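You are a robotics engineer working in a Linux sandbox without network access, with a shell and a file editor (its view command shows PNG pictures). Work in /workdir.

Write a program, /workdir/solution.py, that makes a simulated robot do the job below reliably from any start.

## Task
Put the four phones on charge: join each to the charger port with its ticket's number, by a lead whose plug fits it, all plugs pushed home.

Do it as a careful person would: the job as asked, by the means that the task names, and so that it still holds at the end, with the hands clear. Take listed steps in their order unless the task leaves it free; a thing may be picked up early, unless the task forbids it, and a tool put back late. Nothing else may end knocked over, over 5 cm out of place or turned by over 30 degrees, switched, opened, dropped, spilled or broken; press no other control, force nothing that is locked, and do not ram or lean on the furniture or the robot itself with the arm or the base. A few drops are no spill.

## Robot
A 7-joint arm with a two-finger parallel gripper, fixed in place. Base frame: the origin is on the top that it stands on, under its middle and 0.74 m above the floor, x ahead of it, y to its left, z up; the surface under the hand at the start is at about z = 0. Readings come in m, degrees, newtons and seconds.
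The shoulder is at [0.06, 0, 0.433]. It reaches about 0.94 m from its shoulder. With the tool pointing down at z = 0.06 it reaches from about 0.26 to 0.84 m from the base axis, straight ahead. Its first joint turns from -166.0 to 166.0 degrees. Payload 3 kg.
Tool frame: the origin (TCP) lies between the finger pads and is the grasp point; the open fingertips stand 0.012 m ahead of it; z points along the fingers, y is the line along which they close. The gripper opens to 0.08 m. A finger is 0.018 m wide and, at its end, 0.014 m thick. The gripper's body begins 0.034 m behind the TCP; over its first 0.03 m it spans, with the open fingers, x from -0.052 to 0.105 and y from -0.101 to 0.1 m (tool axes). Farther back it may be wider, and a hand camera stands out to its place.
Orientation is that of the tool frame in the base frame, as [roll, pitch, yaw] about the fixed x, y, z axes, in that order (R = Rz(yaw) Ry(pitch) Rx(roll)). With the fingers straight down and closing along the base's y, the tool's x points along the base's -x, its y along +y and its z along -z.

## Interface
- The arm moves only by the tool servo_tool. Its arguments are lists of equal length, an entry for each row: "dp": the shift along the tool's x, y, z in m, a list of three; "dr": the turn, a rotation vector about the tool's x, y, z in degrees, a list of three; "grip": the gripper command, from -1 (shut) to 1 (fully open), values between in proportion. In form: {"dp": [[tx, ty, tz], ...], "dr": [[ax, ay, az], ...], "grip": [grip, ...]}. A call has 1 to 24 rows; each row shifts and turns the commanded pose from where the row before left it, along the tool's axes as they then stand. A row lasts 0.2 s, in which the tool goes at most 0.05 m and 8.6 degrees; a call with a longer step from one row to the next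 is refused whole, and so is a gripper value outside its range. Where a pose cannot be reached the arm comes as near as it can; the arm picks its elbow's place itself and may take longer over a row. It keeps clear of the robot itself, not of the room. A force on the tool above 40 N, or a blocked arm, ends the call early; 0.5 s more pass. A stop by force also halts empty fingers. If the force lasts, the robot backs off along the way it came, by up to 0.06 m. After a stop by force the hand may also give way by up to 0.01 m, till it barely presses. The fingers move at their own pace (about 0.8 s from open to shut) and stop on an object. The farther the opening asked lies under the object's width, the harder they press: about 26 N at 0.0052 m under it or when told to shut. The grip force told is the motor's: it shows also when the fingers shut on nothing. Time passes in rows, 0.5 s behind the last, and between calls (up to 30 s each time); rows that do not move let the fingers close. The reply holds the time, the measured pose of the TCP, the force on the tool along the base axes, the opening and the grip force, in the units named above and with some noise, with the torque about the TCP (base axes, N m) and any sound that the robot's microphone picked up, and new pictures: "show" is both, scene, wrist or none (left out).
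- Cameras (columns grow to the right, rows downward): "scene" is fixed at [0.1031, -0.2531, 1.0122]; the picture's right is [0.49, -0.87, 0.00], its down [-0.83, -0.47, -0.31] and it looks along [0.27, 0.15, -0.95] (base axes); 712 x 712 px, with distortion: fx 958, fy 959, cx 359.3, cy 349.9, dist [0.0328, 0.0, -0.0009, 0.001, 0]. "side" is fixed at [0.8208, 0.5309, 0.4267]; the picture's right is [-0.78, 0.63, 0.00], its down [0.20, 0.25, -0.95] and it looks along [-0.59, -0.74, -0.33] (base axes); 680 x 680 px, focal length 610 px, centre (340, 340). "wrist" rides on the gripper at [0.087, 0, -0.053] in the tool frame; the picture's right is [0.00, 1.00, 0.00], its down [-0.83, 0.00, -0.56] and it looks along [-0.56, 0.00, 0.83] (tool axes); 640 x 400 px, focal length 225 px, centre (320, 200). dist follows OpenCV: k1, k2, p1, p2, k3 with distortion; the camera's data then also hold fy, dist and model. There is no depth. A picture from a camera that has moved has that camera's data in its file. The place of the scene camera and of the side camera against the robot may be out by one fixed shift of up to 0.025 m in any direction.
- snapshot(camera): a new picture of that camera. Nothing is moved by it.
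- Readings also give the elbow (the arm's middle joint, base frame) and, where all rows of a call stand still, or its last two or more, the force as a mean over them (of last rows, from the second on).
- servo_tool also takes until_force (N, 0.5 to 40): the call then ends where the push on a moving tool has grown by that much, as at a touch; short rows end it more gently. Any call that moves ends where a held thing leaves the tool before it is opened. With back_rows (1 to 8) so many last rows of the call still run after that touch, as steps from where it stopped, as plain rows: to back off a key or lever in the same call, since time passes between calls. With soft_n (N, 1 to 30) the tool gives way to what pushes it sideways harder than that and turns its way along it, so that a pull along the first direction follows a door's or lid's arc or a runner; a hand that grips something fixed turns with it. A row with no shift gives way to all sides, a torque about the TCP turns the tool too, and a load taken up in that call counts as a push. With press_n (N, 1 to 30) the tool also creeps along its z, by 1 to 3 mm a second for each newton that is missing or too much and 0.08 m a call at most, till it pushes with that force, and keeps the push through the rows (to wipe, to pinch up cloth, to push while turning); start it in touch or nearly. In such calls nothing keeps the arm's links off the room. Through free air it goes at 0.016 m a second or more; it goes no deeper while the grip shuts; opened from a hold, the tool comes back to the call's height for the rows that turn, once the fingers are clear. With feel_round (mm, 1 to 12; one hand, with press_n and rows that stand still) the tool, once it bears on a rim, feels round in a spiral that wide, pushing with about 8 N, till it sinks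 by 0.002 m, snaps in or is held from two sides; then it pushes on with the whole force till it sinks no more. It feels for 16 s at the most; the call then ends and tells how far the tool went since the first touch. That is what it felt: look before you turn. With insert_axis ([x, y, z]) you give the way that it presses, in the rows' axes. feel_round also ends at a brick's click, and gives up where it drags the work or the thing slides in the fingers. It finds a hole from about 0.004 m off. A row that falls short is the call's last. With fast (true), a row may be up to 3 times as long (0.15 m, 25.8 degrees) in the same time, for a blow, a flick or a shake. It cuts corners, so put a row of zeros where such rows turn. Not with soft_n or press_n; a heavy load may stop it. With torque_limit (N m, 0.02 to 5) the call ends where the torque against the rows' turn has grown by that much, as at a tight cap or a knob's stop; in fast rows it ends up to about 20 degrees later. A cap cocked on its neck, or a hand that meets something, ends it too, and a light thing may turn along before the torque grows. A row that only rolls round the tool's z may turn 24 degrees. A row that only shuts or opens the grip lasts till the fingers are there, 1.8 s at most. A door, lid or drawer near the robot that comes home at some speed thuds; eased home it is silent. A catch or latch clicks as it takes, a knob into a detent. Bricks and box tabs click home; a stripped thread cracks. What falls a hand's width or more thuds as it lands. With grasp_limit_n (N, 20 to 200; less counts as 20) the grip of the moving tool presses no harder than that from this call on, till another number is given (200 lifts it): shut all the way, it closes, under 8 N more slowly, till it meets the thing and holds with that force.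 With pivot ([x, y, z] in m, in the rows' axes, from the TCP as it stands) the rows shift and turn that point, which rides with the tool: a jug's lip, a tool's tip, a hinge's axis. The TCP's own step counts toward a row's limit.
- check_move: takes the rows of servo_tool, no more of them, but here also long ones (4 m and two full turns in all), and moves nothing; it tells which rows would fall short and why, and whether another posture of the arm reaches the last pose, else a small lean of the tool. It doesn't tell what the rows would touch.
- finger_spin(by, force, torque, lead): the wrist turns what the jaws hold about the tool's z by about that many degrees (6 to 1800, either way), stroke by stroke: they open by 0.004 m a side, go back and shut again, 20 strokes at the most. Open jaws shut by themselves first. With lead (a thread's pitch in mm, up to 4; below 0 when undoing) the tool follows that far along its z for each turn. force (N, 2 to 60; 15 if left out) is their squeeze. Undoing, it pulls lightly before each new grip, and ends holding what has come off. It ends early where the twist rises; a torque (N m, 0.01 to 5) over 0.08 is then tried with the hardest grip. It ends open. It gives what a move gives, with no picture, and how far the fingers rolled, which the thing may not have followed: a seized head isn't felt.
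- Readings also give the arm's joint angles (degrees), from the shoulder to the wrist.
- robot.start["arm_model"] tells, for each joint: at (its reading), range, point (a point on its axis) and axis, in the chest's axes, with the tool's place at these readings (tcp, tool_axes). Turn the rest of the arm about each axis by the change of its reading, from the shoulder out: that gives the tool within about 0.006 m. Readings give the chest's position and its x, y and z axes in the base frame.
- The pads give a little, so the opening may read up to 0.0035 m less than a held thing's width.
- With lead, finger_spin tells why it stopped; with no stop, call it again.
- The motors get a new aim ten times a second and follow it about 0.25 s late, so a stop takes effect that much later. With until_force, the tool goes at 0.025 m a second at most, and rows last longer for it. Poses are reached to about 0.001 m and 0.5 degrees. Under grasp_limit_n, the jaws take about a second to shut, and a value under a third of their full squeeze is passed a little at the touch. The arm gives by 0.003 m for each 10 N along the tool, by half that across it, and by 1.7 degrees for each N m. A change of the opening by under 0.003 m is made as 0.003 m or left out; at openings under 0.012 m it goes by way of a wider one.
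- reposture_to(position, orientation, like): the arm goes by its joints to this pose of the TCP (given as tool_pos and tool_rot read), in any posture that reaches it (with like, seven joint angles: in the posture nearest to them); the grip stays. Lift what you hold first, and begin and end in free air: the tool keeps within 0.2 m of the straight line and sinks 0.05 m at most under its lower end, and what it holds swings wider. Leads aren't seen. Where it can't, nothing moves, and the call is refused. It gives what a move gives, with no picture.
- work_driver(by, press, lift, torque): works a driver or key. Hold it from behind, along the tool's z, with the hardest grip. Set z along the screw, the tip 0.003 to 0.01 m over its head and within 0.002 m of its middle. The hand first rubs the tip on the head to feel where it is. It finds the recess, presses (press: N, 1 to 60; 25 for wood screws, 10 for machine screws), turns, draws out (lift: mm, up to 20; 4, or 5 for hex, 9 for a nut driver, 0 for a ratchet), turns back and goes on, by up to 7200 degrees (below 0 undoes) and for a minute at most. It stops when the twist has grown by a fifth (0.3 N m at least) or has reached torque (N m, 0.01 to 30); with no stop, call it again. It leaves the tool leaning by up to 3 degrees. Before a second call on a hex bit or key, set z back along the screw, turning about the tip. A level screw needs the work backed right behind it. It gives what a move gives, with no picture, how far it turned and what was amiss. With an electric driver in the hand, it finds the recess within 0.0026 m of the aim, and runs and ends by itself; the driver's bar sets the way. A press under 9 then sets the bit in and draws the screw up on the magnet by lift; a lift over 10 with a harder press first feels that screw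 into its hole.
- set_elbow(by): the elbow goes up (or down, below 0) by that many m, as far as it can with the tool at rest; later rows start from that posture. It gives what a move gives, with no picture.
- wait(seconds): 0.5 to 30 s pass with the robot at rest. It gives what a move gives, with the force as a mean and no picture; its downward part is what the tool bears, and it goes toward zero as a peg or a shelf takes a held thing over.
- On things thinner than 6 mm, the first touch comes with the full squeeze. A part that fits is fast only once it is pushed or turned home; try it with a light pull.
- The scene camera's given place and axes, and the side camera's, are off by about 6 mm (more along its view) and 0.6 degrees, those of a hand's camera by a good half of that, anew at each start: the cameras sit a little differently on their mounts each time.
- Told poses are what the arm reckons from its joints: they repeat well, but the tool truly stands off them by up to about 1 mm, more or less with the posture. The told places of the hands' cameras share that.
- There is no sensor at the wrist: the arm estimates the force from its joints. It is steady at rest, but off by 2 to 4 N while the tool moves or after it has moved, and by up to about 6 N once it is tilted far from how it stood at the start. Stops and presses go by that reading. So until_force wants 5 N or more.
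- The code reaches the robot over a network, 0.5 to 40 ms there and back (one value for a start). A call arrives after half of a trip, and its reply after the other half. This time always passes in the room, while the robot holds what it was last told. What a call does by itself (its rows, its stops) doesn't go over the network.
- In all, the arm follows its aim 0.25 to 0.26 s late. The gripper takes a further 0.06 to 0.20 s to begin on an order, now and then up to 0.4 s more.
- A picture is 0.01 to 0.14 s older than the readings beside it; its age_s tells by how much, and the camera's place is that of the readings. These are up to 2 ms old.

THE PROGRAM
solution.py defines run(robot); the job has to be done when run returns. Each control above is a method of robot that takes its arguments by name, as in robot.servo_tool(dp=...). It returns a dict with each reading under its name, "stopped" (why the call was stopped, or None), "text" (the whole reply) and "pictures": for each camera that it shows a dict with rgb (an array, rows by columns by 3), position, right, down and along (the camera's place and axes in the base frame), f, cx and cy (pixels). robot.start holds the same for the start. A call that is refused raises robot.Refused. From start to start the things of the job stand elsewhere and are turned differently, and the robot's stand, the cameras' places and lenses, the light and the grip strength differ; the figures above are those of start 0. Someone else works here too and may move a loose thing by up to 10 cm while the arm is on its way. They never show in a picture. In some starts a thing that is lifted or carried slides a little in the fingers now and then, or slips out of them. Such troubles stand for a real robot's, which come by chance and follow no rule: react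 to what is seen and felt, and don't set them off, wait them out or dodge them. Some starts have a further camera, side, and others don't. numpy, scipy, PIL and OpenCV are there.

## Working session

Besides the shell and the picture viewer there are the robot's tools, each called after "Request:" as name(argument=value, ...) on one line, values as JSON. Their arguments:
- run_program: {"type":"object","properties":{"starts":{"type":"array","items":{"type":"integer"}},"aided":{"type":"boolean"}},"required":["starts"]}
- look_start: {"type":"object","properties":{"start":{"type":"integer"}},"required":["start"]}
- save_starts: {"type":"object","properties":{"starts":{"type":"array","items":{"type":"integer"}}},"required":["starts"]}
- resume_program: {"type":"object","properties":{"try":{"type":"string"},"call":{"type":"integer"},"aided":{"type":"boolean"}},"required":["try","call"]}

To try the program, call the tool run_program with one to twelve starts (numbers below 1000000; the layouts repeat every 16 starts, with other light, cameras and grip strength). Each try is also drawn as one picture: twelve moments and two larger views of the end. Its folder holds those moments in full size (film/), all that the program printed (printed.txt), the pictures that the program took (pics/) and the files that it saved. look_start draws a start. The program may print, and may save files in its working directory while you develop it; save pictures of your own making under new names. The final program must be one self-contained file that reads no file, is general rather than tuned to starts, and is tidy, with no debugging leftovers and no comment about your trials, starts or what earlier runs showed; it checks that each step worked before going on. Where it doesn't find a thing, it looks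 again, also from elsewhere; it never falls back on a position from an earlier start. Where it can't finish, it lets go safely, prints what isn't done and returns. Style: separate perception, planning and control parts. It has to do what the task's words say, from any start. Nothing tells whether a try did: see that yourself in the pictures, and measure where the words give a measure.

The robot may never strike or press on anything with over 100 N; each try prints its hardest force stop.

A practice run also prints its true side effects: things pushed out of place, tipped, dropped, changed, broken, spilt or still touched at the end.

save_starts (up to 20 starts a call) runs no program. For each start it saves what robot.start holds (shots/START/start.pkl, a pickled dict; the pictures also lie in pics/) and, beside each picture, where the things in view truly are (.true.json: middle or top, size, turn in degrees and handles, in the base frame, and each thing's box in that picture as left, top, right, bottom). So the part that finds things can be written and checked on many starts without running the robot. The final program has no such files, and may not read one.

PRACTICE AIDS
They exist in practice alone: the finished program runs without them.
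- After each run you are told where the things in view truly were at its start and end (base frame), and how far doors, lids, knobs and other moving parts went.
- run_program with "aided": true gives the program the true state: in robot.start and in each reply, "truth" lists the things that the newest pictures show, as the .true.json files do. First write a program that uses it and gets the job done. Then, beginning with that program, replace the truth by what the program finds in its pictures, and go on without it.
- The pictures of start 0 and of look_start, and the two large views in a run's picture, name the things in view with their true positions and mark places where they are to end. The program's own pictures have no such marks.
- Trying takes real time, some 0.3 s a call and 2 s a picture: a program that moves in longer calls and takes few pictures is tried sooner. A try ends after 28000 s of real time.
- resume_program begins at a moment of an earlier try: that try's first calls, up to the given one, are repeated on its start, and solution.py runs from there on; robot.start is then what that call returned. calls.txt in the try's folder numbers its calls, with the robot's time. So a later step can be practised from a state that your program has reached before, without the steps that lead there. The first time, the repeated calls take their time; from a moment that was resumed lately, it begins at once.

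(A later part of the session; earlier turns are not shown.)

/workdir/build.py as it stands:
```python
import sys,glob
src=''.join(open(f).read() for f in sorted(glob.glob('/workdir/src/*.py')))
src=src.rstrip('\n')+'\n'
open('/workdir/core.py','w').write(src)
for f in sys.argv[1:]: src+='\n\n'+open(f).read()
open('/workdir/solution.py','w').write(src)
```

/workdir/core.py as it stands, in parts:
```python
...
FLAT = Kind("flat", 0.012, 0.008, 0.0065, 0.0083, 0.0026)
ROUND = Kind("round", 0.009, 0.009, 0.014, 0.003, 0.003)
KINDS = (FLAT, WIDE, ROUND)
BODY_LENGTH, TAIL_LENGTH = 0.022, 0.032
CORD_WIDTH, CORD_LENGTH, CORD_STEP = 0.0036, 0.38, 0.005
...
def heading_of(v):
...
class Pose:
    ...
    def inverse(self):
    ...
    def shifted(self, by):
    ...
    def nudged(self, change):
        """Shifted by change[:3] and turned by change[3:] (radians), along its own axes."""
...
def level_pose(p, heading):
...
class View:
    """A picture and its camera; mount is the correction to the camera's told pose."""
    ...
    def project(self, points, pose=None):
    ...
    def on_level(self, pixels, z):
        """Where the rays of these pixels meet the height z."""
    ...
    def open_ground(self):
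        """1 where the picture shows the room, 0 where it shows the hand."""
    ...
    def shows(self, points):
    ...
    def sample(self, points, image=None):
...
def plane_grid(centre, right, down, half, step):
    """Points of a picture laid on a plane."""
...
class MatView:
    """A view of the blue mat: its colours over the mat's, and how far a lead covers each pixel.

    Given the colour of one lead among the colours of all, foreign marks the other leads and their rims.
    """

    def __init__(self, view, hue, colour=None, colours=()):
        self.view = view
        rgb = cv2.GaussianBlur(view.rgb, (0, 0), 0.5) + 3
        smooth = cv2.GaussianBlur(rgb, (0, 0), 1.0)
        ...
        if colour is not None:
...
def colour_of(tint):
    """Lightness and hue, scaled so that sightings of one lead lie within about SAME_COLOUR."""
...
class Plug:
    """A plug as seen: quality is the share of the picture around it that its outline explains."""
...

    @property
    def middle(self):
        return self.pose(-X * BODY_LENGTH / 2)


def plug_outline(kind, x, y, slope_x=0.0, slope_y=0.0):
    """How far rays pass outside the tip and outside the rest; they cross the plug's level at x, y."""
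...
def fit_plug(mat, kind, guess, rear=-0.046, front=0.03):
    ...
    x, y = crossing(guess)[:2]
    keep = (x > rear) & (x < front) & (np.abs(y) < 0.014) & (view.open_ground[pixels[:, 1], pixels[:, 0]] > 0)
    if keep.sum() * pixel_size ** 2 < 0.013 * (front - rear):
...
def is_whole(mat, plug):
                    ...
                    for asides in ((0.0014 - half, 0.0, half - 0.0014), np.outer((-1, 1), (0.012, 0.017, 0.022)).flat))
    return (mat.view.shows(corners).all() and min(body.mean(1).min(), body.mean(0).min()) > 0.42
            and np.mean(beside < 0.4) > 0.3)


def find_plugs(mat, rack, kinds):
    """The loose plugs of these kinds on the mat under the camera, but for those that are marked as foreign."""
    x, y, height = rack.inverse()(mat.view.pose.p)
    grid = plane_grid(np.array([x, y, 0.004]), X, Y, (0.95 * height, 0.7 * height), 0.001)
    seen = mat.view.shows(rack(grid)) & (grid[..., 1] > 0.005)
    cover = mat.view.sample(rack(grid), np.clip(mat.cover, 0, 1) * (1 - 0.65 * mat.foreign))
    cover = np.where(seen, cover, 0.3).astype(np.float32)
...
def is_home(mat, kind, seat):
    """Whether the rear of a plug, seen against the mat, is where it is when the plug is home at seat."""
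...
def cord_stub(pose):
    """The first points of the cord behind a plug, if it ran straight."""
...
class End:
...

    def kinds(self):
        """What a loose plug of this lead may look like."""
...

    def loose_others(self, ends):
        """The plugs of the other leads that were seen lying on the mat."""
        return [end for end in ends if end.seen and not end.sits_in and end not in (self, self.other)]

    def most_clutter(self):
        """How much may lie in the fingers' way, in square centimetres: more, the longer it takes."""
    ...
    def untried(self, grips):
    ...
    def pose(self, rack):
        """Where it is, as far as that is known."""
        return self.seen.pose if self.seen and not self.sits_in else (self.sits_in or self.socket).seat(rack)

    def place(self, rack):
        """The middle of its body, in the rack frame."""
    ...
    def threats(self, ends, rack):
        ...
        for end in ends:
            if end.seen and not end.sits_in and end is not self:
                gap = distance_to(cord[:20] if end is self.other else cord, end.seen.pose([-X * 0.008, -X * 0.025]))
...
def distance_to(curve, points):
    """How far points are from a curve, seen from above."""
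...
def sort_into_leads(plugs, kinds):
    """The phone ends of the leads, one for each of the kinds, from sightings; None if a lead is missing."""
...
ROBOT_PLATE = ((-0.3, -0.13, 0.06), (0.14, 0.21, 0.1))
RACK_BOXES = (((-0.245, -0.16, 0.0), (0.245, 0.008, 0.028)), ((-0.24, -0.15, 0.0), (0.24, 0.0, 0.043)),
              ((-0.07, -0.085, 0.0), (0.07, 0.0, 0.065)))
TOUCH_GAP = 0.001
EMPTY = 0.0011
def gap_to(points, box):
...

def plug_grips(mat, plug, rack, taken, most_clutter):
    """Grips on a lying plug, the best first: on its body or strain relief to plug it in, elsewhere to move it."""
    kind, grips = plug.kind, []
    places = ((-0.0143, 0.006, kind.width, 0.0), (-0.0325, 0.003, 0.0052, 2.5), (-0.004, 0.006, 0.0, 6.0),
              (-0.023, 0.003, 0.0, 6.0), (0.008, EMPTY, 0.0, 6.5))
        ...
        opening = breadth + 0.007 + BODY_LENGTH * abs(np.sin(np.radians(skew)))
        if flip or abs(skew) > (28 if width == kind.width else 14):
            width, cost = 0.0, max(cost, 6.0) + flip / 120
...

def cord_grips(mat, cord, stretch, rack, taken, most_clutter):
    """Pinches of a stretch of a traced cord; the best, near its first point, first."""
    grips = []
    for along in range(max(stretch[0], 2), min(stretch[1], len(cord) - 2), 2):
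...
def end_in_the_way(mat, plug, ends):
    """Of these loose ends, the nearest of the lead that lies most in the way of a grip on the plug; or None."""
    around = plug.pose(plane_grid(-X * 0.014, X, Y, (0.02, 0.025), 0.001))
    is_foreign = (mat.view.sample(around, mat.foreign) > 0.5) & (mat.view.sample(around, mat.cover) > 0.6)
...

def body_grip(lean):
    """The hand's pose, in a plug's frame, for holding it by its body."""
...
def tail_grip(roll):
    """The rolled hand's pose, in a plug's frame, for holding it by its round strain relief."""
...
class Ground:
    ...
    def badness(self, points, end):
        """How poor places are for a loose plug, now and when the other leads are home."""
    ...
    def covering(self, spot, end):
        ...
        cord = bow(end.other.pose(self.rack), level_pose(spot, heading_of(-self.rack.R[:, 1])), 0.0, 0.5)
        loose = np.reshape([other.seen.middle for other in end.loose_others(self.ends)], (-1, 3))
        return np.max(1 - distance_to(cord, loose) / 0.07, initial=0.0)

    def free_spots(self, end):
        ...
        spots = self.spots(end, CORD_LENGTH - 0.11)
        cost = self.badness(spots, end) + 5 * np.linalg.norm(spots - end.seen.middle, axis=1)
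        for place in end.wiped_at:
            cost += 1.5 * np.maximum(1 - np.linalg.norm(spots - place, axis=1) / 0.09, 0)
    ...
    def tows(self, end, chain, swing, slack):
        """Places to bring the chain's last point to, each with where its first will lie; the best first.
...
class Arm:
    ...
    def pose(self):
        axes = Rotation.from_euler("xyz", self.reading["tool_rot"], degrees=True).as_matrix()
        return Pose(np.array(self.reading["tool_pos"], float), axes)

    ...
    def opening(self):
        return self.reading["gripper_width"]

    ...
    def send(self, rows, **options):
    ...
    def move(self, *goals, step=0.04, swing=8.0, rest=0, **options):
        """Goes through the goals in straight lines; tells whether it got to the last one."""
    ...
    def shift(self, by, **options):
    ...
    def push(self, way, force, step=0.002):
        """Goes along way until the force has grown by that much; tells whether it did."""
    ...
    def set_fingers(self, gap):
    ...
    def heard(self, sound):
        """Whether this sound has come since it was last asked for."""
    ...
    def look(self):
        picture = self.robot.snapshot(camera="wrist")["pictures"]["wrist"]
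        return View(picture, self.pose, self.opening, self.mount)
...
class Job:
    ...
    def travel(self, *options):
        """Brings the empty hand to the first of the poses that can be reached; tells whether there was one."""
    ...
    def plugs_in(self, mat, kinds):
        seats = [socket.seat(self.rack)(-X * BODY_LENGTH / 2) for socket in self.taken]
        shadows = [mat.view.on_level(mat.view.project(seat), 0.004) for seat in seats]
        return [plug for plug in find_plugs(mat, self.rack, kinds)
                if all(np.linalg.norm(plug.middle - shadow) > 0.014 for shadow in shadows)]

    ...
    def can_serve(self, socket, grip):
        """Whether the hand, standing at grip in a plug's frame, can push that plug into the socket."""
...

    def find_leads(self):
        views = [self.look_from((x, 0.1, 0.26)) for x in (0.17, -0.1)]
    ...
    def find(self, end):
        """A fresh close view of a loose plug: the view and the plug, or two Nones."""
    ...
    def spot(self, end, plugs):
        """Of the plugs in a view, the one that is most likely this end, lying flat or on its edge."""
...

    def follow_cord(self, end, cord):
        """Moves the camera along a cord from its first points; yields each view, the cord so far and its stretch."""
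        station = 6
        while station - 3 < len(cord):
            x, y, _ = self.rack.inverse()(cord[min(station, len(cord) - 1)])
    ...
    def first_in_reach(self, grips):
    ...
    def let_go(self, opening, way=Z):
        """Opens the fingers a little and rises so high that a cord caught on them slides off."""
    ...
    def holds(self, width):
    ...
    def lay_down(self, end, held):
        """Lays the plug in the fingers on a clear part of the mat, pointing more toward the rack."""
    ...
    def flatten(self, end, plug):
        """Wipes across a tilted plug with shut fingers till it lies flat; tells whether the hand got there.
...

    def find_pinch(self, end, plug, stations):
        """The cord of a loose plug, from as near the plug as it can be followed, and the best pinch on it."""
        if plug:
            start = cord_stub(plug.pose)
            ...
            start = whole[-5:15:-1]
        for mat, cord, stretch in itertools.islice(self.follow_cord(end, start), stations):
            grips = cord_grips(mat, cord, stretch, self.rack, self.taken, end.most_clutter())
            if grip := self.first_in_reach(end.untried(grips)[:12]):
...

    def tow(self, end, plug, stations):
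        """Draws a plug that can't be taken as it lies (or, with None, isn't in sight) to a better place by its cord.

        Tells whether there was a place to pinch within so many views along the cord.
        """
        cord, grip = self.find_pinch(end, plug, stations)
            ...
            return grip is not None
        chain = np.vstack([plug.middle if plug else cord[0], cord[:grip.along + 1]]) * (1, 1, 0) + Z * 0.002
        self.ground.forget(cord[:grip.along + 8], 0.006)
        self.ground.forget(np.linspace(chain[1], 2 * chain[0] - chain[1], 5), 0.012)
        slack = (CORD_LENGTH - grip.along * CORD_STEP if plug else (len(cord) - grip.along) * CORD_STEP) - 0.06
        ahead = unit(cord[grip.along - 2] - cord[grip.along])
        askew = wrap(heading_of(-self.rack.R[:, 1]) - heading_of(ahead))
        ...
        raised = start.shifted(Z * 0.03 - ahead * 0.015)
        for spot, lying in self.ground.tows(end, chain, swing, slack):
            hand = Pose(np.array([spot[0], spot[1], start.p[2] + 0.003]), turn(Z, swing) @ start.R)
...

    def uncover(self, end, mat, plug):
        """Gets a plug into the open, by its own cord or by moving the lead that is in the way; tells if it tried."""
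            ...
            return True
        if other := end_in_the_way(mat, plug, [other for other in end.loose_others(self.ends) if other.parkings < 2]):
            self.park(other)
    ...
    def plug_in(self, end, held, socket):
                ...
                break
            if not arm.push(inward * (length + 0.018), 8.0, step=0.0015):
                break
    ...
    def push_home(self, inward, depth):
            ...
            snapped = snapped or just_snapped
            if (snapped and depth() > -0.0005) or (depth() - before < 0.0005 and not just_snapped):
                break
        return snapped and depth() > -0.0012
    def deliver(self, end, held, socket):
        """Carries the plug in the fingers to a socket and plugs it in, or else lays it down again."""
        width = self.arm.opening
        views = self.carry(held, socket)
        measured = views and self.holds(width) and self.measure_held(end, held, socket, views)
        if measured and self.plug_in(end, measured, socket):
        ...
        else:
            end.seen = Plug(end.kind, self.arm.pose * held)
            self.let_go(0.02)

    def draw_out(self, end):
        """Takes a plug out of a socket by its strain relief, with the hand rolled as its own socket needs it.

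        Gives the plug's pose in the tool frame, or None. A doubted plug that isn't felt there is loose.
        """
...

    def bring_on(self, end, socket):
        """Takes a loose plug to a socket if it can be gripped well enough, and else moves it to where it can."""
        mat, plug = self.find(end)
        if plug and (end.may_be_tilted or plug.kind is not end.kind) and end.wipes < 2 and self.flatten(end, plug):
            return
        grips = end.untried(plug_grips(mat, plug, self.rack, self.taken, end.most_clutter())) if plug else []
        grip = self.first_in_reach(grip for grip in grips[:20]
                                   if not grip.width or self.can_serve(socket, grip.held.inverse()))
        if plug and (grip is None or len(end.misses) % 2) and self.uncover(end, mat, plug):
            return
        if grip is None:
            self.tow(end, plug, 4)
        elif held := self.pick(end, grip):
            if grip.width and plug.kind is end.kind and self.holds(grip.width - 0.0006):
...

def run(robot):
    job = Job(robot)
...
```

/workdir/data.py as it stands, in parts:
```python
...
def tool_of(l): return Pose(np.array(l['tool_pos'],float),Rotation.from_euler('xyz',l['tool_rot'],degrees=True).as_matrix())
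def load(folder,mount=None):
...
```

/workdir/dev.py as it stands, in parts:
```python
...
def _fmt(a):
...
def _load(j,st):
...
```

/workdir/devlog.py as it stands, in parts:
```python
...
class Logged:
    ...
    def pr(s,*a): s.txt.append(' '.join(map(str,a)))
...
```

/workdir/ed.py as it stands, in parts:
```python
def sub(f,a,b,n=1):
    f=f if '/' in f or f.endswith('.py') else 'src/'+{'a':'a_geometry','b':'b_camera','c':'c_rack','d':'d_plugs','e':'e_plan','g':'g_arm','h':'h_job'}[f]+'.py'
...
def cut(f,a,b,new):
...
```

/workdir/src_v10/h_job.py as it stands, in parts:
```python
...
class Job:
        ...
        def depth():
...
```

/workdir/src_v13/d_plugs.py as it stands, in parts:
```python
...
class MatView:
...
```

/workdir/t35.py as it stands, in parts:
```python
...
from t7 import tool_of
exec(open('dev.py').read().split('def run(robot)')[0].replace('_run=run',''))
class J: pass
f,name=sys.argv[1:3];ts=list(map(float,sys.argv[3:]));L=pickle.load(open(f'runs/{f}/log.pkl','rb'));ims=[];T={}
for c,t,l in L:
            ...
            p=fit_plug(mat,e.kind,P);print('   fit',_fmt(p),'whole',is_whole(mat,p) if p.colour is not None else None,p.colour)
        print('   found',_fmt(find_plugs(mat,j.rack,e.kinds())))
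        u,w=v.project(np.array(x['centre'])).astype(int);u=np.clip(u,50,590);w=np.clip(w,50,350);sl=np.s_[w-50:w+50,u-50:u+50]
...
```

View /workdir/dbg/a.png

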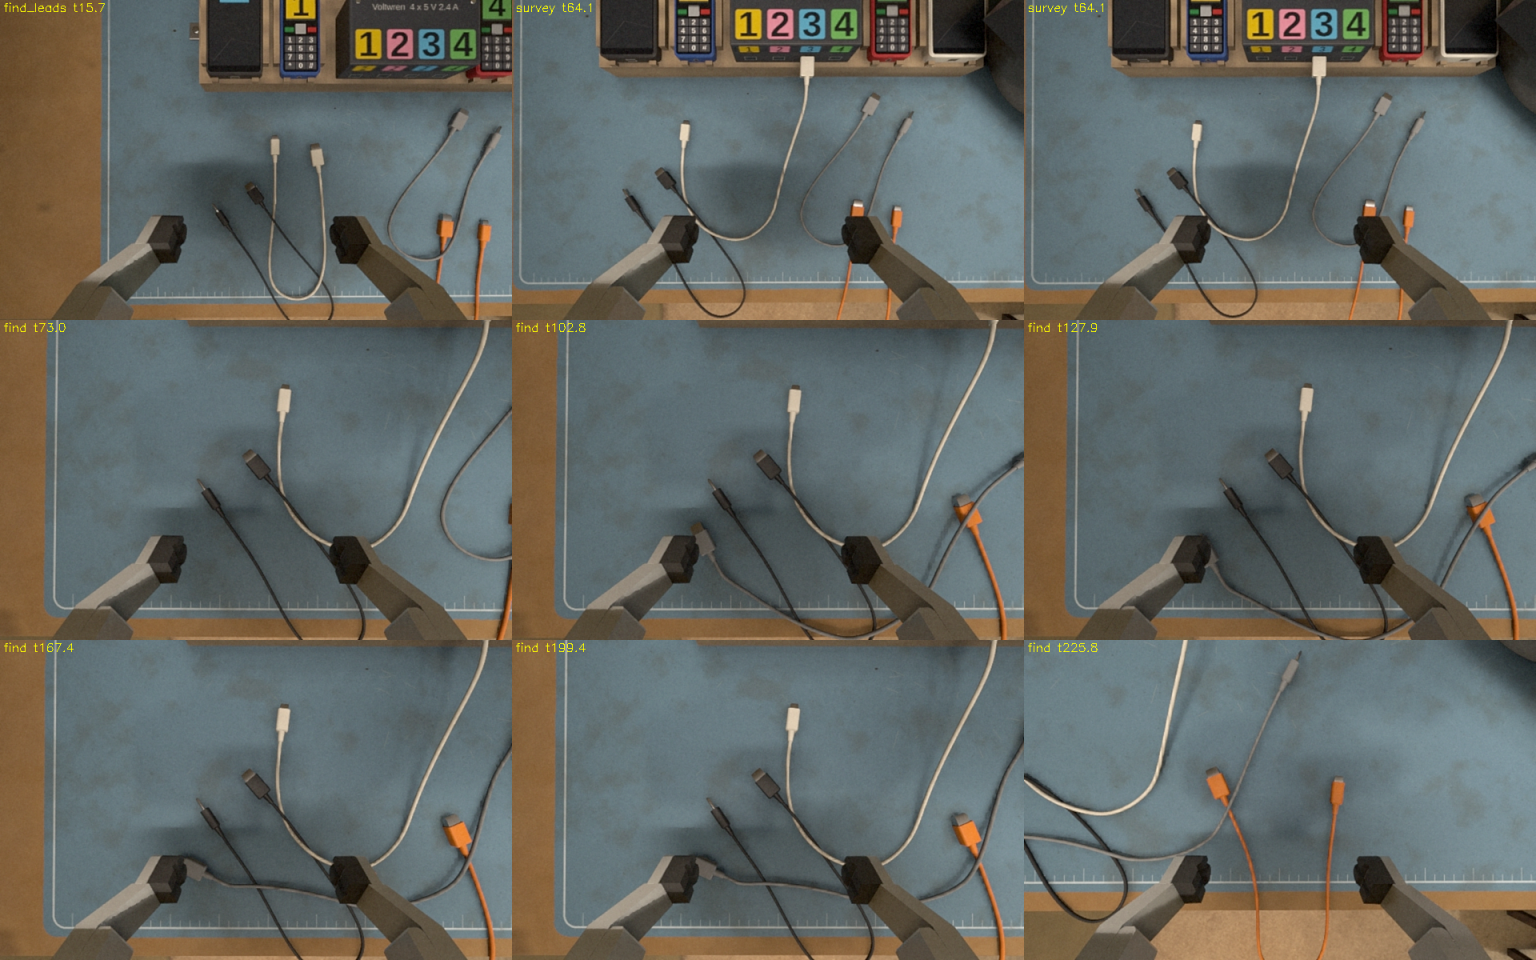

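```bash
cd /workdir; sed -n 1,134p src/a_geometry.py | grep -n -i -B1 -A3 'CRADLES\|PORT_X\|FINGER =' | head -60; grep -n "MatView(" src/*.py *.py | grep -v '^core\|^solution'
```

```text
24-# middle of the charger's face.
25:PORT_X = (0.051, 0.017, -0.017, -0.051)
26-PORT_Z = 0.0385
27-LABEL_Y, LABEL_Z, LABEL_HALF = -0.0224, 0.064, (0.0139, 0.01615)
28:CRADLES = ((0.197, -0.1027), (0.118, -0.0835), (-0.118, -0.0835), (-0.197, -0.1027))
29-TICKET_Z, TICKET_HALF = 0.042, (0.01755, 0.0166)
30-SOCKET_Z = 0.035
31-
--
56-CAMERA_AT = np.array([0.087, 0.0, -0.053])
57:FINGER = np.array([(side * x, y, z) for side in (-1, 1) for x, y, z in (
58-    (0.009, 0.0, 0.012), (0.009, 0.013, 0.012), (0.009, 0.0, -0.009), (0.0105, 0.025, -0.034),
59-    (0.0105, 0.002, -0.034))])
60-PAD_CORNERS = np.array([(0.0057, side * 0.0502, 0.0098) for side in (-1, 1)])
src/h_job.py:61:        mat = MatView(view, self.hue, end and end.colour, [other.colour for other in self.ends])
src/h_job.py:128:        mats, plugs, ends = [MatView(view, self.hue) for view in views], [], None
src/h_job.py:197:                mat = MatView(view, self.hue, end.colour, [other.colour for other in self.ends])
cv.py:6:        v=min(E,key=lambda v:abs(v.t-t));m=MatView(v,E[-1].st['hue'])
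t16.py:6:            rack=Pose(*v.st['rack']);m=MatView(v,v.st['hue']);u=rack.inverse()(v.pose.p);t=time.time()
t17.py:4:    rack=Pose(*v.st['rack']);m=MatView(v,v.st['hue']);c=np.array(v.truth[name]['centre'])
t19.py:10:    folder,v=a;C=lead_colours(folder);rack=Pose(*v.st['rack']);m=MatView(v,v.st['hue']);u=rack.inverse()(v.pose.p);out=[]
t23.py:8:    mats=[MatView(v,hue) for v in E]
t24.py:4:    E=entries(f)[-3:];rack=Pose(*E[-1].st['rack']);m=MatView(E[i],E[-1].st['hue']);v=E[i]
t25.py:15:        v=[v for v in E if v.t==t and v.tag=='find'][0];m=MatView(v,hue,col,list(cols.values()))
t34.py:10:        print(last['time'],np.round(rack.inverse()(v.pose.p),2),[(p.kind.name,np.round(rack.inverse()(p.middle)[:2]*1000).tolist(),round(float(p.quality),2),np.round(p.colour.astype(float),1).tolist()) for p in find_plugs(MatView(v,st['hue']),rack,KINDS) if rack.inverse()(p.middle)[0]<-.1])
t35.py:16:        mat=MatView(v,j.hue,e.colour,[o.colour for o in j.ends]);x=T[name+' plug']
t4.py:19:        t=time.time();m=MatView(V[k],hue);ps=find_plugs(m,rack,(x,.12),(.24,.16));report(ps,V[k],f'{s} {k}',T)
t5.py:7:        v=V.get(n) or V['S1'];m=MatView(v,hue);k=KN[n.split()[1]]
t6.py:8:        m=MatView(v,hue);ps=find_plugs(m,rack,c[:2]+(0,.02*(k[0]=='S')),half);o=f'{s} {k[:8]:8s}';fo=[]
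t7.py:18:        m=MatView(v,hue)
t8.py:25:        m=MatView(v,st['hue']);p=fit_plug(m,k,v.tool*held,(0.002,0.001,0,0,0,0))
```

```bash
cd /workdir; python3 - <<'E'
from ed import *
sub('e','''RACK_BOXES = (((-0.245, -0.16, 0.0), (0.245, 0.008, 0.028)), ((-0.24, -0.15, 0.0), (0.24, 0.0, 0.043)),
              ((-0.07, -0.085, 0.0), (0.07, 0.0, 0.065)))
''','')
sub('a','SOCKET_Z = 0.035\n','''SOCKET_Z = 0.035
RACK_BOXES = (((-0.245, -0.16, 0.0), (0.245, 0.008, 0.028)), ((-0.24, -0.15, 0.0), (0.24, 0.0, 0.043)),
              ((-0.07, -0.085, 0.0), (0.07, 0.0, 0.065)))
''')
sub('d','''    Given the colour of one lead among the colours of all, foreign marks the other leads and their rims.
    """

    def __init__(self, view, hue, colour=None, colours=()):
        self.view = view
''','''    open is 1 where neither the hand nor the rack hides the mat. Given the colour of one lead among
    the colours of all, foreign marks the other leads and their rims.
    """

    def __init__(self, view, rack, hue, colour=None, colours=()):
        self.view, self.rack, hidden = view, rack, np.zeros(view.rgb.shape[:2], np.uint8)
        for box in RACK_BOXES:
            corners = view.project(rack(list(itertools.product(*zip(*box)))))
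            cv2.fillConvexPoly(hidden, cv2.convexHull(np.round(corners).astype(np.int32)), 1)
        self.open = view.open_ground * (1 - cv2.dilate(hidden, np.ones((5, 5))))
''')
sub('d','(view.open_ground[pixels[:, 1], pixels[:, 0]] > 0)','(mat.open[pixels[:, 1], pixels[:, 0]] > 0)')
sub('d','''def find_plugs(mat, rack, kinds):
    """The loose plugs of these kinds on the mat under the camera, but for those that are marked as foreign."""
    x, y, height = rack.inverse()(mat.view.pose.p)
''','''def find_plugs(mat, kinds):
    """The loose plugs of these kinds on the mat under the camera, but for those that are marked as foreign."""
    rack = mat.rack
    x, y, height = rack.inverse()(mat.view.pose.p)
''')
sub('d','''    seen = mat.view.shows(rack(grid)) & (grid[..., 1] > 0.005)
''','''    seen = mat.view.shows(rack(grid)) & (mat.view.sample(rack(grid), mat.open) > 0.5) & (grid[..., 1] > -0.06)
''')
sub('h','MatView(view, self.hue','MatView(view, self.rack, self.hue',0)
sub('h','find_plugs(mat, self.rack, kinds)','find_plugs(mat, kinds)')
# grips
sub('e','''def plug_grips(mat, plug, rack, taken, most_clutter):
    """Grips on a lying plug, the best first: on its body or strain relief to plug it in, elsewhere to move it."""
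    kind, grips = plug.kind, []
''','''def plug_grips(mat, plug, taken, most_clutter):
    """Grips on a lying plug, the best first: on its body or strain relief to plug it in, elsewhere to move it."""
    rack, kind, grips = mat.rack, plug.kind, []
    leans_on_rack = gap_to(rack.inverse()(plug.pose([X * kind.tip_length])), RACK_BOXES[0]) < 0.003
''')
sub('e','''        if flip or abs(skew) >''','''        if flip or leans_on_rack or abs(skew) >''')
sub('e','''def cord_grips(mat, cord, stretch, rack, taken, most_clutter):
    """Pinches of a stretch of a traced cord; the best, near its first point, first."""
    grips = []''','''def cord_grips(mat, cord, stretch, taken, most_clutter):
    """Pinches of a stretch of a traced cord; the best, near its first point, first."""
    rack, grips = mat.rack, []''')
sub('h','plug_grips(mat, plug, self.rack, self.taken','plug_grips(mat, plug, self.taken',0)
cut('e','    around = plug.pose(plane_grid(-X * 0.014','def body_grip','''    around = plug.pose(plane_grid(-X * 0.014, X, Y, (0.02, 0.025), 0.0005))
    is_foreign = (mat.view.sample(around, mat.foreign) > 0.5) & (mat.view.sample(around, mat.cover) > 0.6)
    cores = colour_of(mat.view.sample(around, mat.tint))[ndimage.binary_erosion(is_foreign, iterations=3)]
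    if len(cores) < 20:
        return None
    colour = min((end.colour for end in ends), key=lambda colour: np.median(np.linalg.norm(cores - colour, axis=1)))
    return min((end for end in ends if end.colour is colour and end.seen and not end.sits_in and end.parkings < 2),
               default=None, key=lambda end: np.linalg.norm(end.seen.middle - plug.middle))


''')
sub('e','"""Of these loose ends, the nearest of the lead that lies most in the way of a grip on the plug; or None."""','"""The nearest loose end, still to be parked, of the lead that lies in the way of a grip on the plug; or None."""')
sub('h','end_in_the_way(mat, plug, [other for other in end.loose_others(self.ends) if other.parkings < 2])','end_in_the_way(mat, plug, [other for other in self.ends if other not in (end, end.other)])')
sub('e','''    def loose_others(self, ends):
        """The plugs of the other leads that were seen lying on the mat."""
        return [end for end in ends if end.seen and not end.sits_in and end not in (self, self.other)]

''','')
sub('e','''        loose = np.reshape([other.seen.middle for other in end.loose_others(self.ends)], (-1, 3))
        return np.max(1 - distance_to(cord, loose) / 0.07, initial=0.0)''','''        loose = [other.seen.middle for other in self.ends if other.is_lying and other not in (end, end.other)]
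        return np.max(1 - distance_to(cord, np.reshape(loose, (-1, 3))) / 0.07, initial=0.0)''')
sub('e','''    def kinds(self):''','''    @property
    def is_lying(self):
        """Whether it is loose, at a known place."""
        return bool(self.seen) and not self.sits_in

    def kinds(self):''')
sub('e','self.seen.pose if self.seen and not self.sits_in else','self.seen.pose if self.is_lying else')
sub('e','if end.seen and not end.sits_in and end is not self:','if end.is_lying and end is not self:')
sub('e','end.colour is colour and end.seen and not end.sits_in and','end.colour is colour and end.is_lying and')
sub('e','''        cost = self.badness(spots, end) + 5 * np.linalg.norm(spots - end.seen.middle, axis=1)
''','''        ways = np.linalg.norm(spots - end.seen.middle, axis=1)
        cost = self.badness(spots, end) + 5 * ways + 40 * np.maximum(ways - 0.13, 0)
''')
# blind tow
cut('h','    def find_pinch(self','        for mat, cord, stretch in itertools.islice','''    def find_pinch(self, end, plug, stations):
        """The cord of a loose plug, as far as it was followed, and the best pinch on it."""
''')
sub('h','itertools.islice(self.follow_cord(end, start), stations)','itertools.islice(self.follow_cord(end, plug.pose), stations)')
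sub('h','cord_grips(mat, cord, stretch, self.rack, self.taken','cord_grips(mat, cord, stretch, self.taken')
sub('h','''    def follow_cord(self, end, cord):
        """Moves the camera along a cord from its first points; yields each view, the cord so far and its stretch."""
        station = 6
''','''    def follow_cord(self, end, pose):
        """Moves the camera along a cord from a plug's pose; yields each view, the cord so far and its stretch."""
        cord, station = cord_stub(pose), 6
''')
sub('h','''    def tow(self, end, plug, stations):
        """Draws a plug that can't be taken as it lies (or, with None, isn't in sight) to a better place by its cord.

        Tells whether there was a place to pinch within so many views along the cord.
''','''    def tow(self, end, plug, stations, length=CORD_LENGTH):
        """Draws a plug that can't be taken as it lies to a better place by its cord, which is that long.

        Tells whether there was a place to pinch within so many views along the cord.
''')
sub('h','[plug.middle if plug else cord[0], cord','[plug.middle, cord')
sub('h','''        slack = (CORD_LENGTH - grip.along * CORD_STEP if plug else (len(cord) - grip.along) * CORD_STEP) - 0.06
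''','')
sub('h','self.ground.tows(end, chain, swing, slack)','self.ground.tows(end, chain, swing, length - grip.along * CORD_STEP - 0.06)')
sub('h','''    def uncover(self''','''    def tow_unseen(self, end):
        """Follows the cord of a plug that isn't in sight from its other end, and draws out what lies where it stops."""
        start = end.other.sits_in.seat(self.rack) if end.other.sits_in else getattr(self.find(end.other)[1], "pose", None)
        if start:
            *_, (_, cord, _) = self.follow_cord(end, start)
            if len(cord) > 24:
                tail = level_pose(cord[-4], heading_of(cord[-2] - cord[-6]))
                self.tow(end, Plug(end.kind, tail * level_pose(X * TAIL_LENGTH, 0.0)), 4, len(cord) * CORD_STEP)

    def uncover(self''')
cut('h','        mat, plug = self.find(end)\n        if plug and (end.may_be_tilted','        if grip is None:\n            self.tow(end, plug, 4)','''        mat, plug = self.find(end)
        if plug is None:
            return self.tow_unseen(end)
        if (end.may_be_tilted or plug.kind is not end.kind) and end.wipes < 2 and self.flatten(end, plug):
            return
        grips = end.untried(plug_grips(mat, plug, self.taken, end.most_clutter()))
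        grip = self.first_in_reach(grip for grip in grips[:20]
                                   if not grip.width or self.can_serve(socket, grip.held.inverse()))
        if (grip is None or len(end.misses) % 2) and self.uncover(end, mat, plug):
            return
''')
sub('h','''            if not arm.push(inward * (length + 0.018), 8.0, step=0.0015):''','''            if not arm.push(inward * (length + 0.018), 8.0, step=0.0015) or not self.holds(width):''')
sub('h','''            if (snapped and depth() > -0.0005) or (depth() - before < 0.0005 and not just_snapped):
''','''            is_stuck = depth() - before < 0.0005 and not just_snapped
            if (snapped and depth() > -0.0005) or is_stuck or self.arm.opening < EMPTY:
''')
cut('h','        Gives the plug\'s pose in the tool frame, or None. A doubted','    def bring_on','''        Gives the plug's pose in the tool frame, or None. A doubted plug that isn't felt there is loose,
        and one that stands out so far that the fingers meet its body is laid down.
        """
        seat = end.sits_in.seat(self.rack)
        hand = seat * tail_grip(end.socket.roll)
        self.arm.gap = 0.028 if end.doubted else 0.02
        if not self.travel(hand.shifted(-hand.R[:, 2] * 0.025)):
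            return None
        self.arm.move(hand, step=0.008)
        self.arm.set_fingers(0.0)
        held = self.arm.pose.inverse() * seat if self.arm.opening > 0.003 else None
        if held:
            self.arm.move(hand.shifted(-seat.R[:, 0] * 0.03), step=0.004)
            self.arm.heard("pop")
        else:
            self.let_go(0.02, -hand.R[:, 2])
        if held or end.doubted:
            end.seen, end.sits_in = Plug(end.kind, seat.shifted(-seat.R[:, 0] * 0.05)), None
        end.doubted = end.sits_in is not None
        if held and self.arm.opening > 0.0065:
            return self.lay_down(end, held)
        return held

''')
E
sed -i 's/MatView(v,j.hue/MatView(v,j.rack,j.hue/; s/find_plugs(mat,j.rack,/find_plugs(mat,/' t35.py; python3 build.py; grep -n 'CORD_STEP =\|CORD_LENGTH =\|TAIL_LENGTH' src/a_geometry.py; OMP_NUM_THREADS=1 python3 t35.py 022_start73 'grey round' 92.5 122.3 173.5 203 659.4 757.2 | grep -v '   fit'
cat > t36.py <<'E'
# regression: all logged find/survey/review views with the present code
import sys,pickle,glob
from core import *
from t7 import tool_of
exec(open('dev.py').read().split('def run(robot)')[0].replace('_run=run',''))
class J(Job):
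    def __init__(s): pass
for f in sys.argv[1:]:
    L=pickle.load(open(f'runs/{f}/log.pkl','rb'));T={};st=None;n=0;out=[]
    for c,t,l in L:
        if 'tool_pos' in l:last=l
        for x in l.get('truth') or []: T[x['name']]=x
        if c=='state' and t=='advance': st=l
        if c=='snapshot' and st and t in('survey','review'):
            j=J();j.arm=J();_load(j,st);e=j.ends[st['end']];v=View(l['pictures']['wrist'],tool_of(last),last['gripper_width'],st['mount'])
            P=[np.array(x['centre']) for k,x in T.items() if k.endswith('plug')]
            for o in j.ends:
                s=o.socket.seat(j.rack);o.sits_in=o.socket if min(np.linalg.norm(p-s(-X*.011)) for p in P)<.008 else None
            if t=='survey':
                mat=MatView(v,j.rack,j.hue,None,[o.colour for o in j.ends])
                for p in j.plugs_in(mat,KINDS):
                    n+=1
                    if min([np.linalg.norm((q-p.middle)[:2]) for q in P if q[2]<.02] or [1])>.008: out.append(f"FALSE t{last['time']} {_fmt(p)} {np.round(j.rack.inverse()(p.middle),3)} {np.round(p.colour.astype(float),1)}")
            else:
                cx=j.rack.inverse()(v.pose.p)[0]
                out.append('rev '+' '.join(str(int(is_home(MatView(v,j.rack,j.hue,o.colour,[q.colour for q in j.ends]),o.kind,o.socket.seat(j.rack)))) for o in j.ends if o.sits_in and abs(o.socket.place[0]-cx)<.056))
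    print(f,n,' | '.join(out))
E
OMP_NUM_THREADS=1 python3 t36.py 022_start7{1,2,3,4,9} 022_start83 021_start64
```

```text
53:BODY_LENGTH, TAIL_LENGTH = 0.022, 0.032
54:CORD_WIDTH, CORD_LENGTH, CORD_STEP = 0.0036, 0.38, 0.005
t 92.5 hue 0.224 true [0.34, 0.03, 0.004] 175.0 90 [-0.1   0.09  0.  ]
   found [Plug(round,[0.3413, 0.0328, 0.004],-96,q0.93)]
t 122.3 hue 0.224 true [0.325, -0.042, 0.022] 173.0 112 [-0.12  0.02  0.02]
   found [Plug(round,[0.4044, -0.0611, 0.004],-89,q0.93),Plug(round,[0.3271, -0.0397, 0.004],-96,q0.91),Plug(round,[0.4041, -0.0486, 0.004],-89,q0.90)]
t 173.5 hue 0.224 true [0.313, -0.042, 0.006] 149.0 80 [-0.13  0.02  0.01]
   found [Plug(round,[0.3156, -0.0416, 0.004],-127,q0.92)]
t 203.0 hue 0.224 true [0.313, -0.042, 0.006] 149.0 80 [-0.13  0.02  0.01]
   found [Plug(round,[0.3151, -0.0417, 0.004],-126,q0.92)]
t 659.4 hue 0.224 true [0.313, -0.044, 0.006] 141.0 80 [-0.13  0.02  0.01]
   found [Plug(round,[0.3173, -0.0429, 0.004],-139,q0.90)]
t 757.2 hue 0.224 true [0.311, -0.039, 0.005] 120.0 90 [-0.13  0.03  0.01]
   found [Plug(round,[0.3143, -0.0378, 0.004],-148,q0.92)]
022_start71 29 FALSE t145.8 Plug(round,[0.4162, 0.1697, 0.004],-94,q0.86) [-0.02  0.03  0.  ] [14.2 -5.4] | FALSE t145.8 Plug(round,[0.4216, 0.2383, 0.004],87,q0.81) [-0.02  0.1   0.  ] [13.8 -5.2] | FALSE t187.8 Plug(round,[0.4161, 0.1611, 0.004],-93,q0.90) [-0.02  0.03  0.  ] [14.9 -5.5] | FALSE t187.8 Plug(round,[0.4956, 0.4444, 0.004],179,q0.77) [0.06 0.31 0.  ] [ 9.4 -9.8] | FALSE t296.6 Plug(round,[0.6132, 0.4457, 0.004],179,q0.68) [0.17 0.31 0.  ] [ 9.6 -9.9] | rev 1 1 | rev 1 1 1 | rev 1 1 | rev 1
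022_start72 23 FALSE t102.0 Plug(round,[0.3391, -0.1882, 0.004],-136,q0.93) [-0.02  0.02  0.  ] [16.  -5.3] | FALSE t102.0 Plug(round,[0.4357, -0.0707, 0.004],58,q0.59) [-0.03  0.17  0.  ] [12.2 -5. ] | FALSE t188.1 Plug(round,[0.3395, -0.1876, 0.004],-135,q0.93) [-0.02  0.02  0.  ] [15.5 -5.4] | rev 1 1 | rev 1 1 1 | rev 1 1 | rev 1
022_start73 23 FALSE t358.0 Plug(round,[0.4179, -0.0413, 0.004],-90,q0.91) [-0.02  0.02  0.  ] [15.5 -5.4] | FALSE t428.4 Plug(round,[0.4178, -0.042, 0.004],-90,q0.92) [-0.02  0.02  0.  ] [15.4 -5. ] | rev 0 | rev 1 1 1 | rev 1 1 | rev 1 | rev  | rev 0 | rev 1 | rev 1 1 1 | rev 1 1 | rev 1
022_start74 23 FALSE t481.6 Plug(round,[0.3401, -0.1751, 0.004],-167,q0.63) [-0.03  0.08  0.  ] [11.2 -4.3] | rev 1 1 | rev 1 1 1 | rev 1 1 | rev 1
022_start79 30 FALSE t68.6 Plug(round,[0.4216, 0.1066, 0.004],-89,q0.92) [-0.02  0.02  0.  ] [15.4 -5.4] | FALSE t184.5 Plug(round,[0.3746, 0.3191, 0.004],-159,q0.65) [-0.07  0.23  0.  ] [  8.3 -10.6] | FALSE t314.8 Plug(round,[0.5704, 0.2463, 0.004],126,q0.67) [0.13 0.16 0.  ] [13.  -5.7] | rev 1 1 | rev 1 1 1 | rev 1 1 | rev 1
022_start83 27 rev 1 1 | rev 1 1 1 | rev 1 1 | rev 1
021_start64 16 FALSE t265.2 Plug(round,[0.3326, -0.1952, 0.004],-140,q0.94) [-0.02  0.01  0.  ] [16.1 -5.8] | FALSE t265.2 Plug(round,[0.5125, -0.1781, 0.004],-80,q0.71) [0.1  0.15 0.  ] [13.5 -5.6] | rev 1 1 | rev 1 0 1 | rev 1 1 | rev 1 | rev 1 1
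```

```bash
cd /workdir; python3 - <<'E'
from ed import *
sub('h','''        seats = [socket.seat(self.rack)(-X * BODY_LENGTH / 2) for socket in self.taken]
        shadows = [mat.view.on_level(mat.view.project(seat), 0.004) for seat in seats]
''','''        """The loose plugs in a view: those that aren't seen in line with one in a socket."""
        seated = [socket.seat(self.rack)(-X * back) for socket in self.taken for back in (0.005, 0.017, 0.029, 0.04)]
        shadows = [mat.view.on_level(mat.view.project(point), 0.004) for point in seated]
''')
sub('h','np.linalg.norm(plug.middle - shadow) > 0.014','np.linalg.norm(plug.middle - shadow) > 0.011')
sub('d','''    return (mat.view.shows(corners).all() and min(body.mean(1).min(), body.mean(0).min()) > 0.42
            and np.mean(beside < 0.4) > 0.3)''','''    return (mat.view.shows(corners).all() and mat.view.sample(plug.pose([-X * 0.006]), mat.open)[0] > 0.5
            and min(body.mean(1).min(), body.mean(0).min()) > 0.42 and np.mean(beside < 0.4) > 0.3)''')
E
python3 build.py; OMP_NUM_THREADS=1 python3 t36.py 022_start7{1,2,3,4,9} 022_start83 021_start64 | sed 's/| rev.*//'
cat > t37.py <<'E'
# end_in_the_way + initial find_leads on logged runs
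import sys,pickle
from core import *
from t7 import tool_of
exec(open('dev.py').read().split('def run(robot)')[0].replace('_run=run',''))
class J(Job):
    def __init__(s): pass
for f in sys.argv[1:]:
    L=pickle.load(open(f'runs/{f}/log.pkl','rb'));T={};st=[l for c,t,l in L if c=='state' and t=='advance'][0];out=[];pl=[]
    for i,(c,t,l) in enumerate(L):
        if 'tool_pos' in l:last=l
        if c=='state' and t=='advance': st=l
        if c=='snapshot' and t in('find','find_leads'):
            j=J();j.arm=J();_load(j,st);e=j.ends[st['end']];v=View(l['pictures']['wrist'],tool_of(last),last['gripper_width'],st['mount'])
            if t=='find_leads':
                pl+=find_plugs(MatView(v,j.rack,j.hue),KINDS);en=sort_into_leads(pl,[FLAT,ROUND,ROUND,FLAT]);out.append(f'leads {len(pl)} '+str(en and sum(bool(x.seen)+bool(x.other.seen) for x in en)))
            elif L[i+1][1]=='tow':
                mat=MatView(v,j.rack,j.hue,e.colour,[o.colour for o in j.ends]);p=j.spot(e,j.plugs_in(mat,e.kinds()))
                if p: out.append(f"t{last['time']:.0f} {_fmt(e)}<-"+_fmt(end_in_the_way(mat,p,[o for o in j.ends if o not in(e,e.other)])))
    print(f,' | '.join(out))
E
OMP_NUM_THREADS=1 python3 t37.py 022_start7{1,2,3,4,9} 022_start83 021_start64 018_start{64,65,77}
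```

```text
022_start71 27 FALSE t145.8 Plug(round,[0.4216, 0.2383, 0.004],87,q0.81) [-0.02  0.1   0.  ] [13.8 -5.2] | FALSE t187.8 Plug(round,[0.4956, 0.4444, 0.004],179,q0.77) [0.06 0.31 0.  ] [ 9.4 -9.8] | FALSE t296.6 Plug(round,[0.6132, 0.4457, 0.004],179,q0.68) [0.17 0.31 0.  ] [ 9.6 -9.9] 
022_start72 21 FALSE t102.0 Plug(round,[0.4357, -0.0707, 0.004],58,q0.59) [-0.03  0.17  0.  ] [12.2 -5. ] 
022_start73 21 rev 0 
022_start74 23 FALSE t481.6 Plug(round,[0.3401, -0.1751, 0.004],-167,q0.63) [-0.03  0.08  0.  ] [11.2 -4.3] 
022_start79 29 FALSE t184.5 Plug(round,[0.3746, 0.3191, 0.004],-159,q0.65) [-0.07  0.23  0.  ] [  8.3 -10.6] | FALSE t314.8 Plug(round,[0.5704, 0.2463, 0.004],126,q0.67) [0.13 0.16 0.  ] [13.  -5.7] 
022_start83 27 rev 1 1 
021_start64 15 FALSE t265.2 Plug(round,[0.5125, -0.1781, 0.004],-80,q0.71) [0.1  0.15 0.  ] [13.5 -5.6] 
022_start71 leads 5 None | leads 10 7 | leads 14 8
022_start72 leads 5 None | leads 11 8 | t224 End(flat,[10, -12])<-None
022_start73 leads 6 None | leads 12 8 | t369 End(wide,[11, -13])<-None | t442 End(flat,[11, -13])<-None | t767 End(round,[11, -4])<-None | t999 End(round,[11, -4])<-None
022_start74 leads 7 None | leads 14 8 | t73 End(wide,[7, -5])<-End(flat,[14, -6]) | t103 End(wide,[7, -5])<-End(flat,[14, -6]) | t128 End(wide,[7, -5])<-End(flat,[14, -6]) | t167 End(wide,[7, -5])<-End(flat,[14, -6]) | t199 End(wide,[7, -5])<-End(flat,[14, -6]) | t250 End(wide,[10, -11])<-None | t323 End(wide,[10, -11])<-None
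022_start79 leads 4 None | leads 10 7 | leads 15 8
022_start83 leads 6 6 | leads 12 8 | t264 End(round,[12, -4])<-None | t331 End(wide,[6, -5])<-None | t351 End(wide,[6, -5])<-None
021_start64 t99 End(wide,[11, -4])<-End(flat,[14, -6]) | t186 End(wide,[11, -4])<-End(flat,[14, -6]) | t214 End(wide,[11, -4])<-None
018_start64 leads 6 None | leads 12 8 | t106 End(wide,[11, -4])<-End(flat,[14, -6]) | t110 End(wide,[11, -4])<-End(flat,[14, -6]) | t115 End(wide,[11, -4])<-End(flat,[14, -6]) | t141 End(wide,[11, -4])<-End(flat,[14, -6]) | t275 End(round,[11, -4])<-End(flat,[14, -6]) | t348 End(round,[11, -4])<-End(round,[7, -4]) | t597 End(round,[11, -4])<-None
018_start65 leads 9 None | leads 17 8 | t199 End(flat,[11, -13])<-None | t306 End(wide,[8, -4])<-End(flat,[14, -6])
018_start77 leads 6 None | leads 12 8 | t284 End(wide,[11, -13])<-None | t370 End(flat,[11, -13])<-None
```

```bash
cd /workdir; python3 - <<'E'
from ed import *
sub('h','''            end.seen = Plug(end.kind, self.arm.pose * held)
            self.let_go(0.02)
''','''            end.seen = Plug(end.kind, self.arm.pose * held)
            end.sits_in, end.doubted = (socket, True) if measured else (None, False)
            self.let_go(0.02)
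''')
sub('h','''        """Carries the plug in the fingers to a socket and plugs it in, or else lays it down again."""''','''        """Carries the plug in the fingers to a socket and plugs it in, or else lays it down again.

        A plug that is lost at the socket may have stayed in it.
        """''')
sub('h','''        self.arm.move(hand, step=0.008)
        self.arm.set_fingers(0.0)
        held = self.arm.pose.inverse() * seat if self.arm.opening > 0.003 else None
''','''        if self.arm.move(hand, step=0.005, until_force=9.0):
            self.arm.set_fingers(0.0)
        held = self.arm.pose.inverse() * seat if not self.arm.gap and self.arm.opening > 0.003 else None
''')
E
cat > x11.py <<'E'
# practice only: let go of the plug on purpose to try the recovery
_N=[0];_MODE=[None];_deliver=Job.deliver;_push_home=Job.push_home;_plug_in=Job.plug_in;_carry=Job.carry
def _drop(job,rise):
    a=job.arm;a.set_fingers(a.opening+0.012)
    if rise: a.shift(Z*0.03)
    else: a.send([np.zeros(6)]*2)
    a.set_fingers(0.0);job.robot.pr('>> DROP_'+_MODE[0]);_MODE[0]=None
def deliver(self,end,held,socket):
    seed=int(abs(self.robot.start['tool_pos'][0]*1e4+self.robot.start['tool_pos'][1]*1e4));_N[0]+=1
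    _MODE[0]=('front','in','carry')[(seed+_N[0]//3)%3] if (_N[0]+seed//3)%3==0 and _N[0]<11 else None
    return _deliver(self,end,held,socket)
def push_home(self,inward,depth):
    if _MODE[0]=='in': _drop(self,True);return False
    return _push_home(self,inward,depth)
def plug_in(self,end,held,socket):
    if _MODE[0]=='front':
        self.arm.move(socket.seat(self.rack).nudged([-0.003-end.kind.tip_length,0.002,0,0,0,0])*held.inverse(),step=0.008);_drop(self,False)
    return _plug_in(self,end,held,socket)
def carry(self,held,socket):
    out=_carry(self,held,socket)
    if _MODE[0]=='carry': _drop(self,False)
    return out
Job.deliver,Job.push_home,Job.plug_in,Job.carry=deliver,push_home,plug_in,carry
E
python3 build.py devlog.py dev.py x11.py
```

```text
(no output)
```

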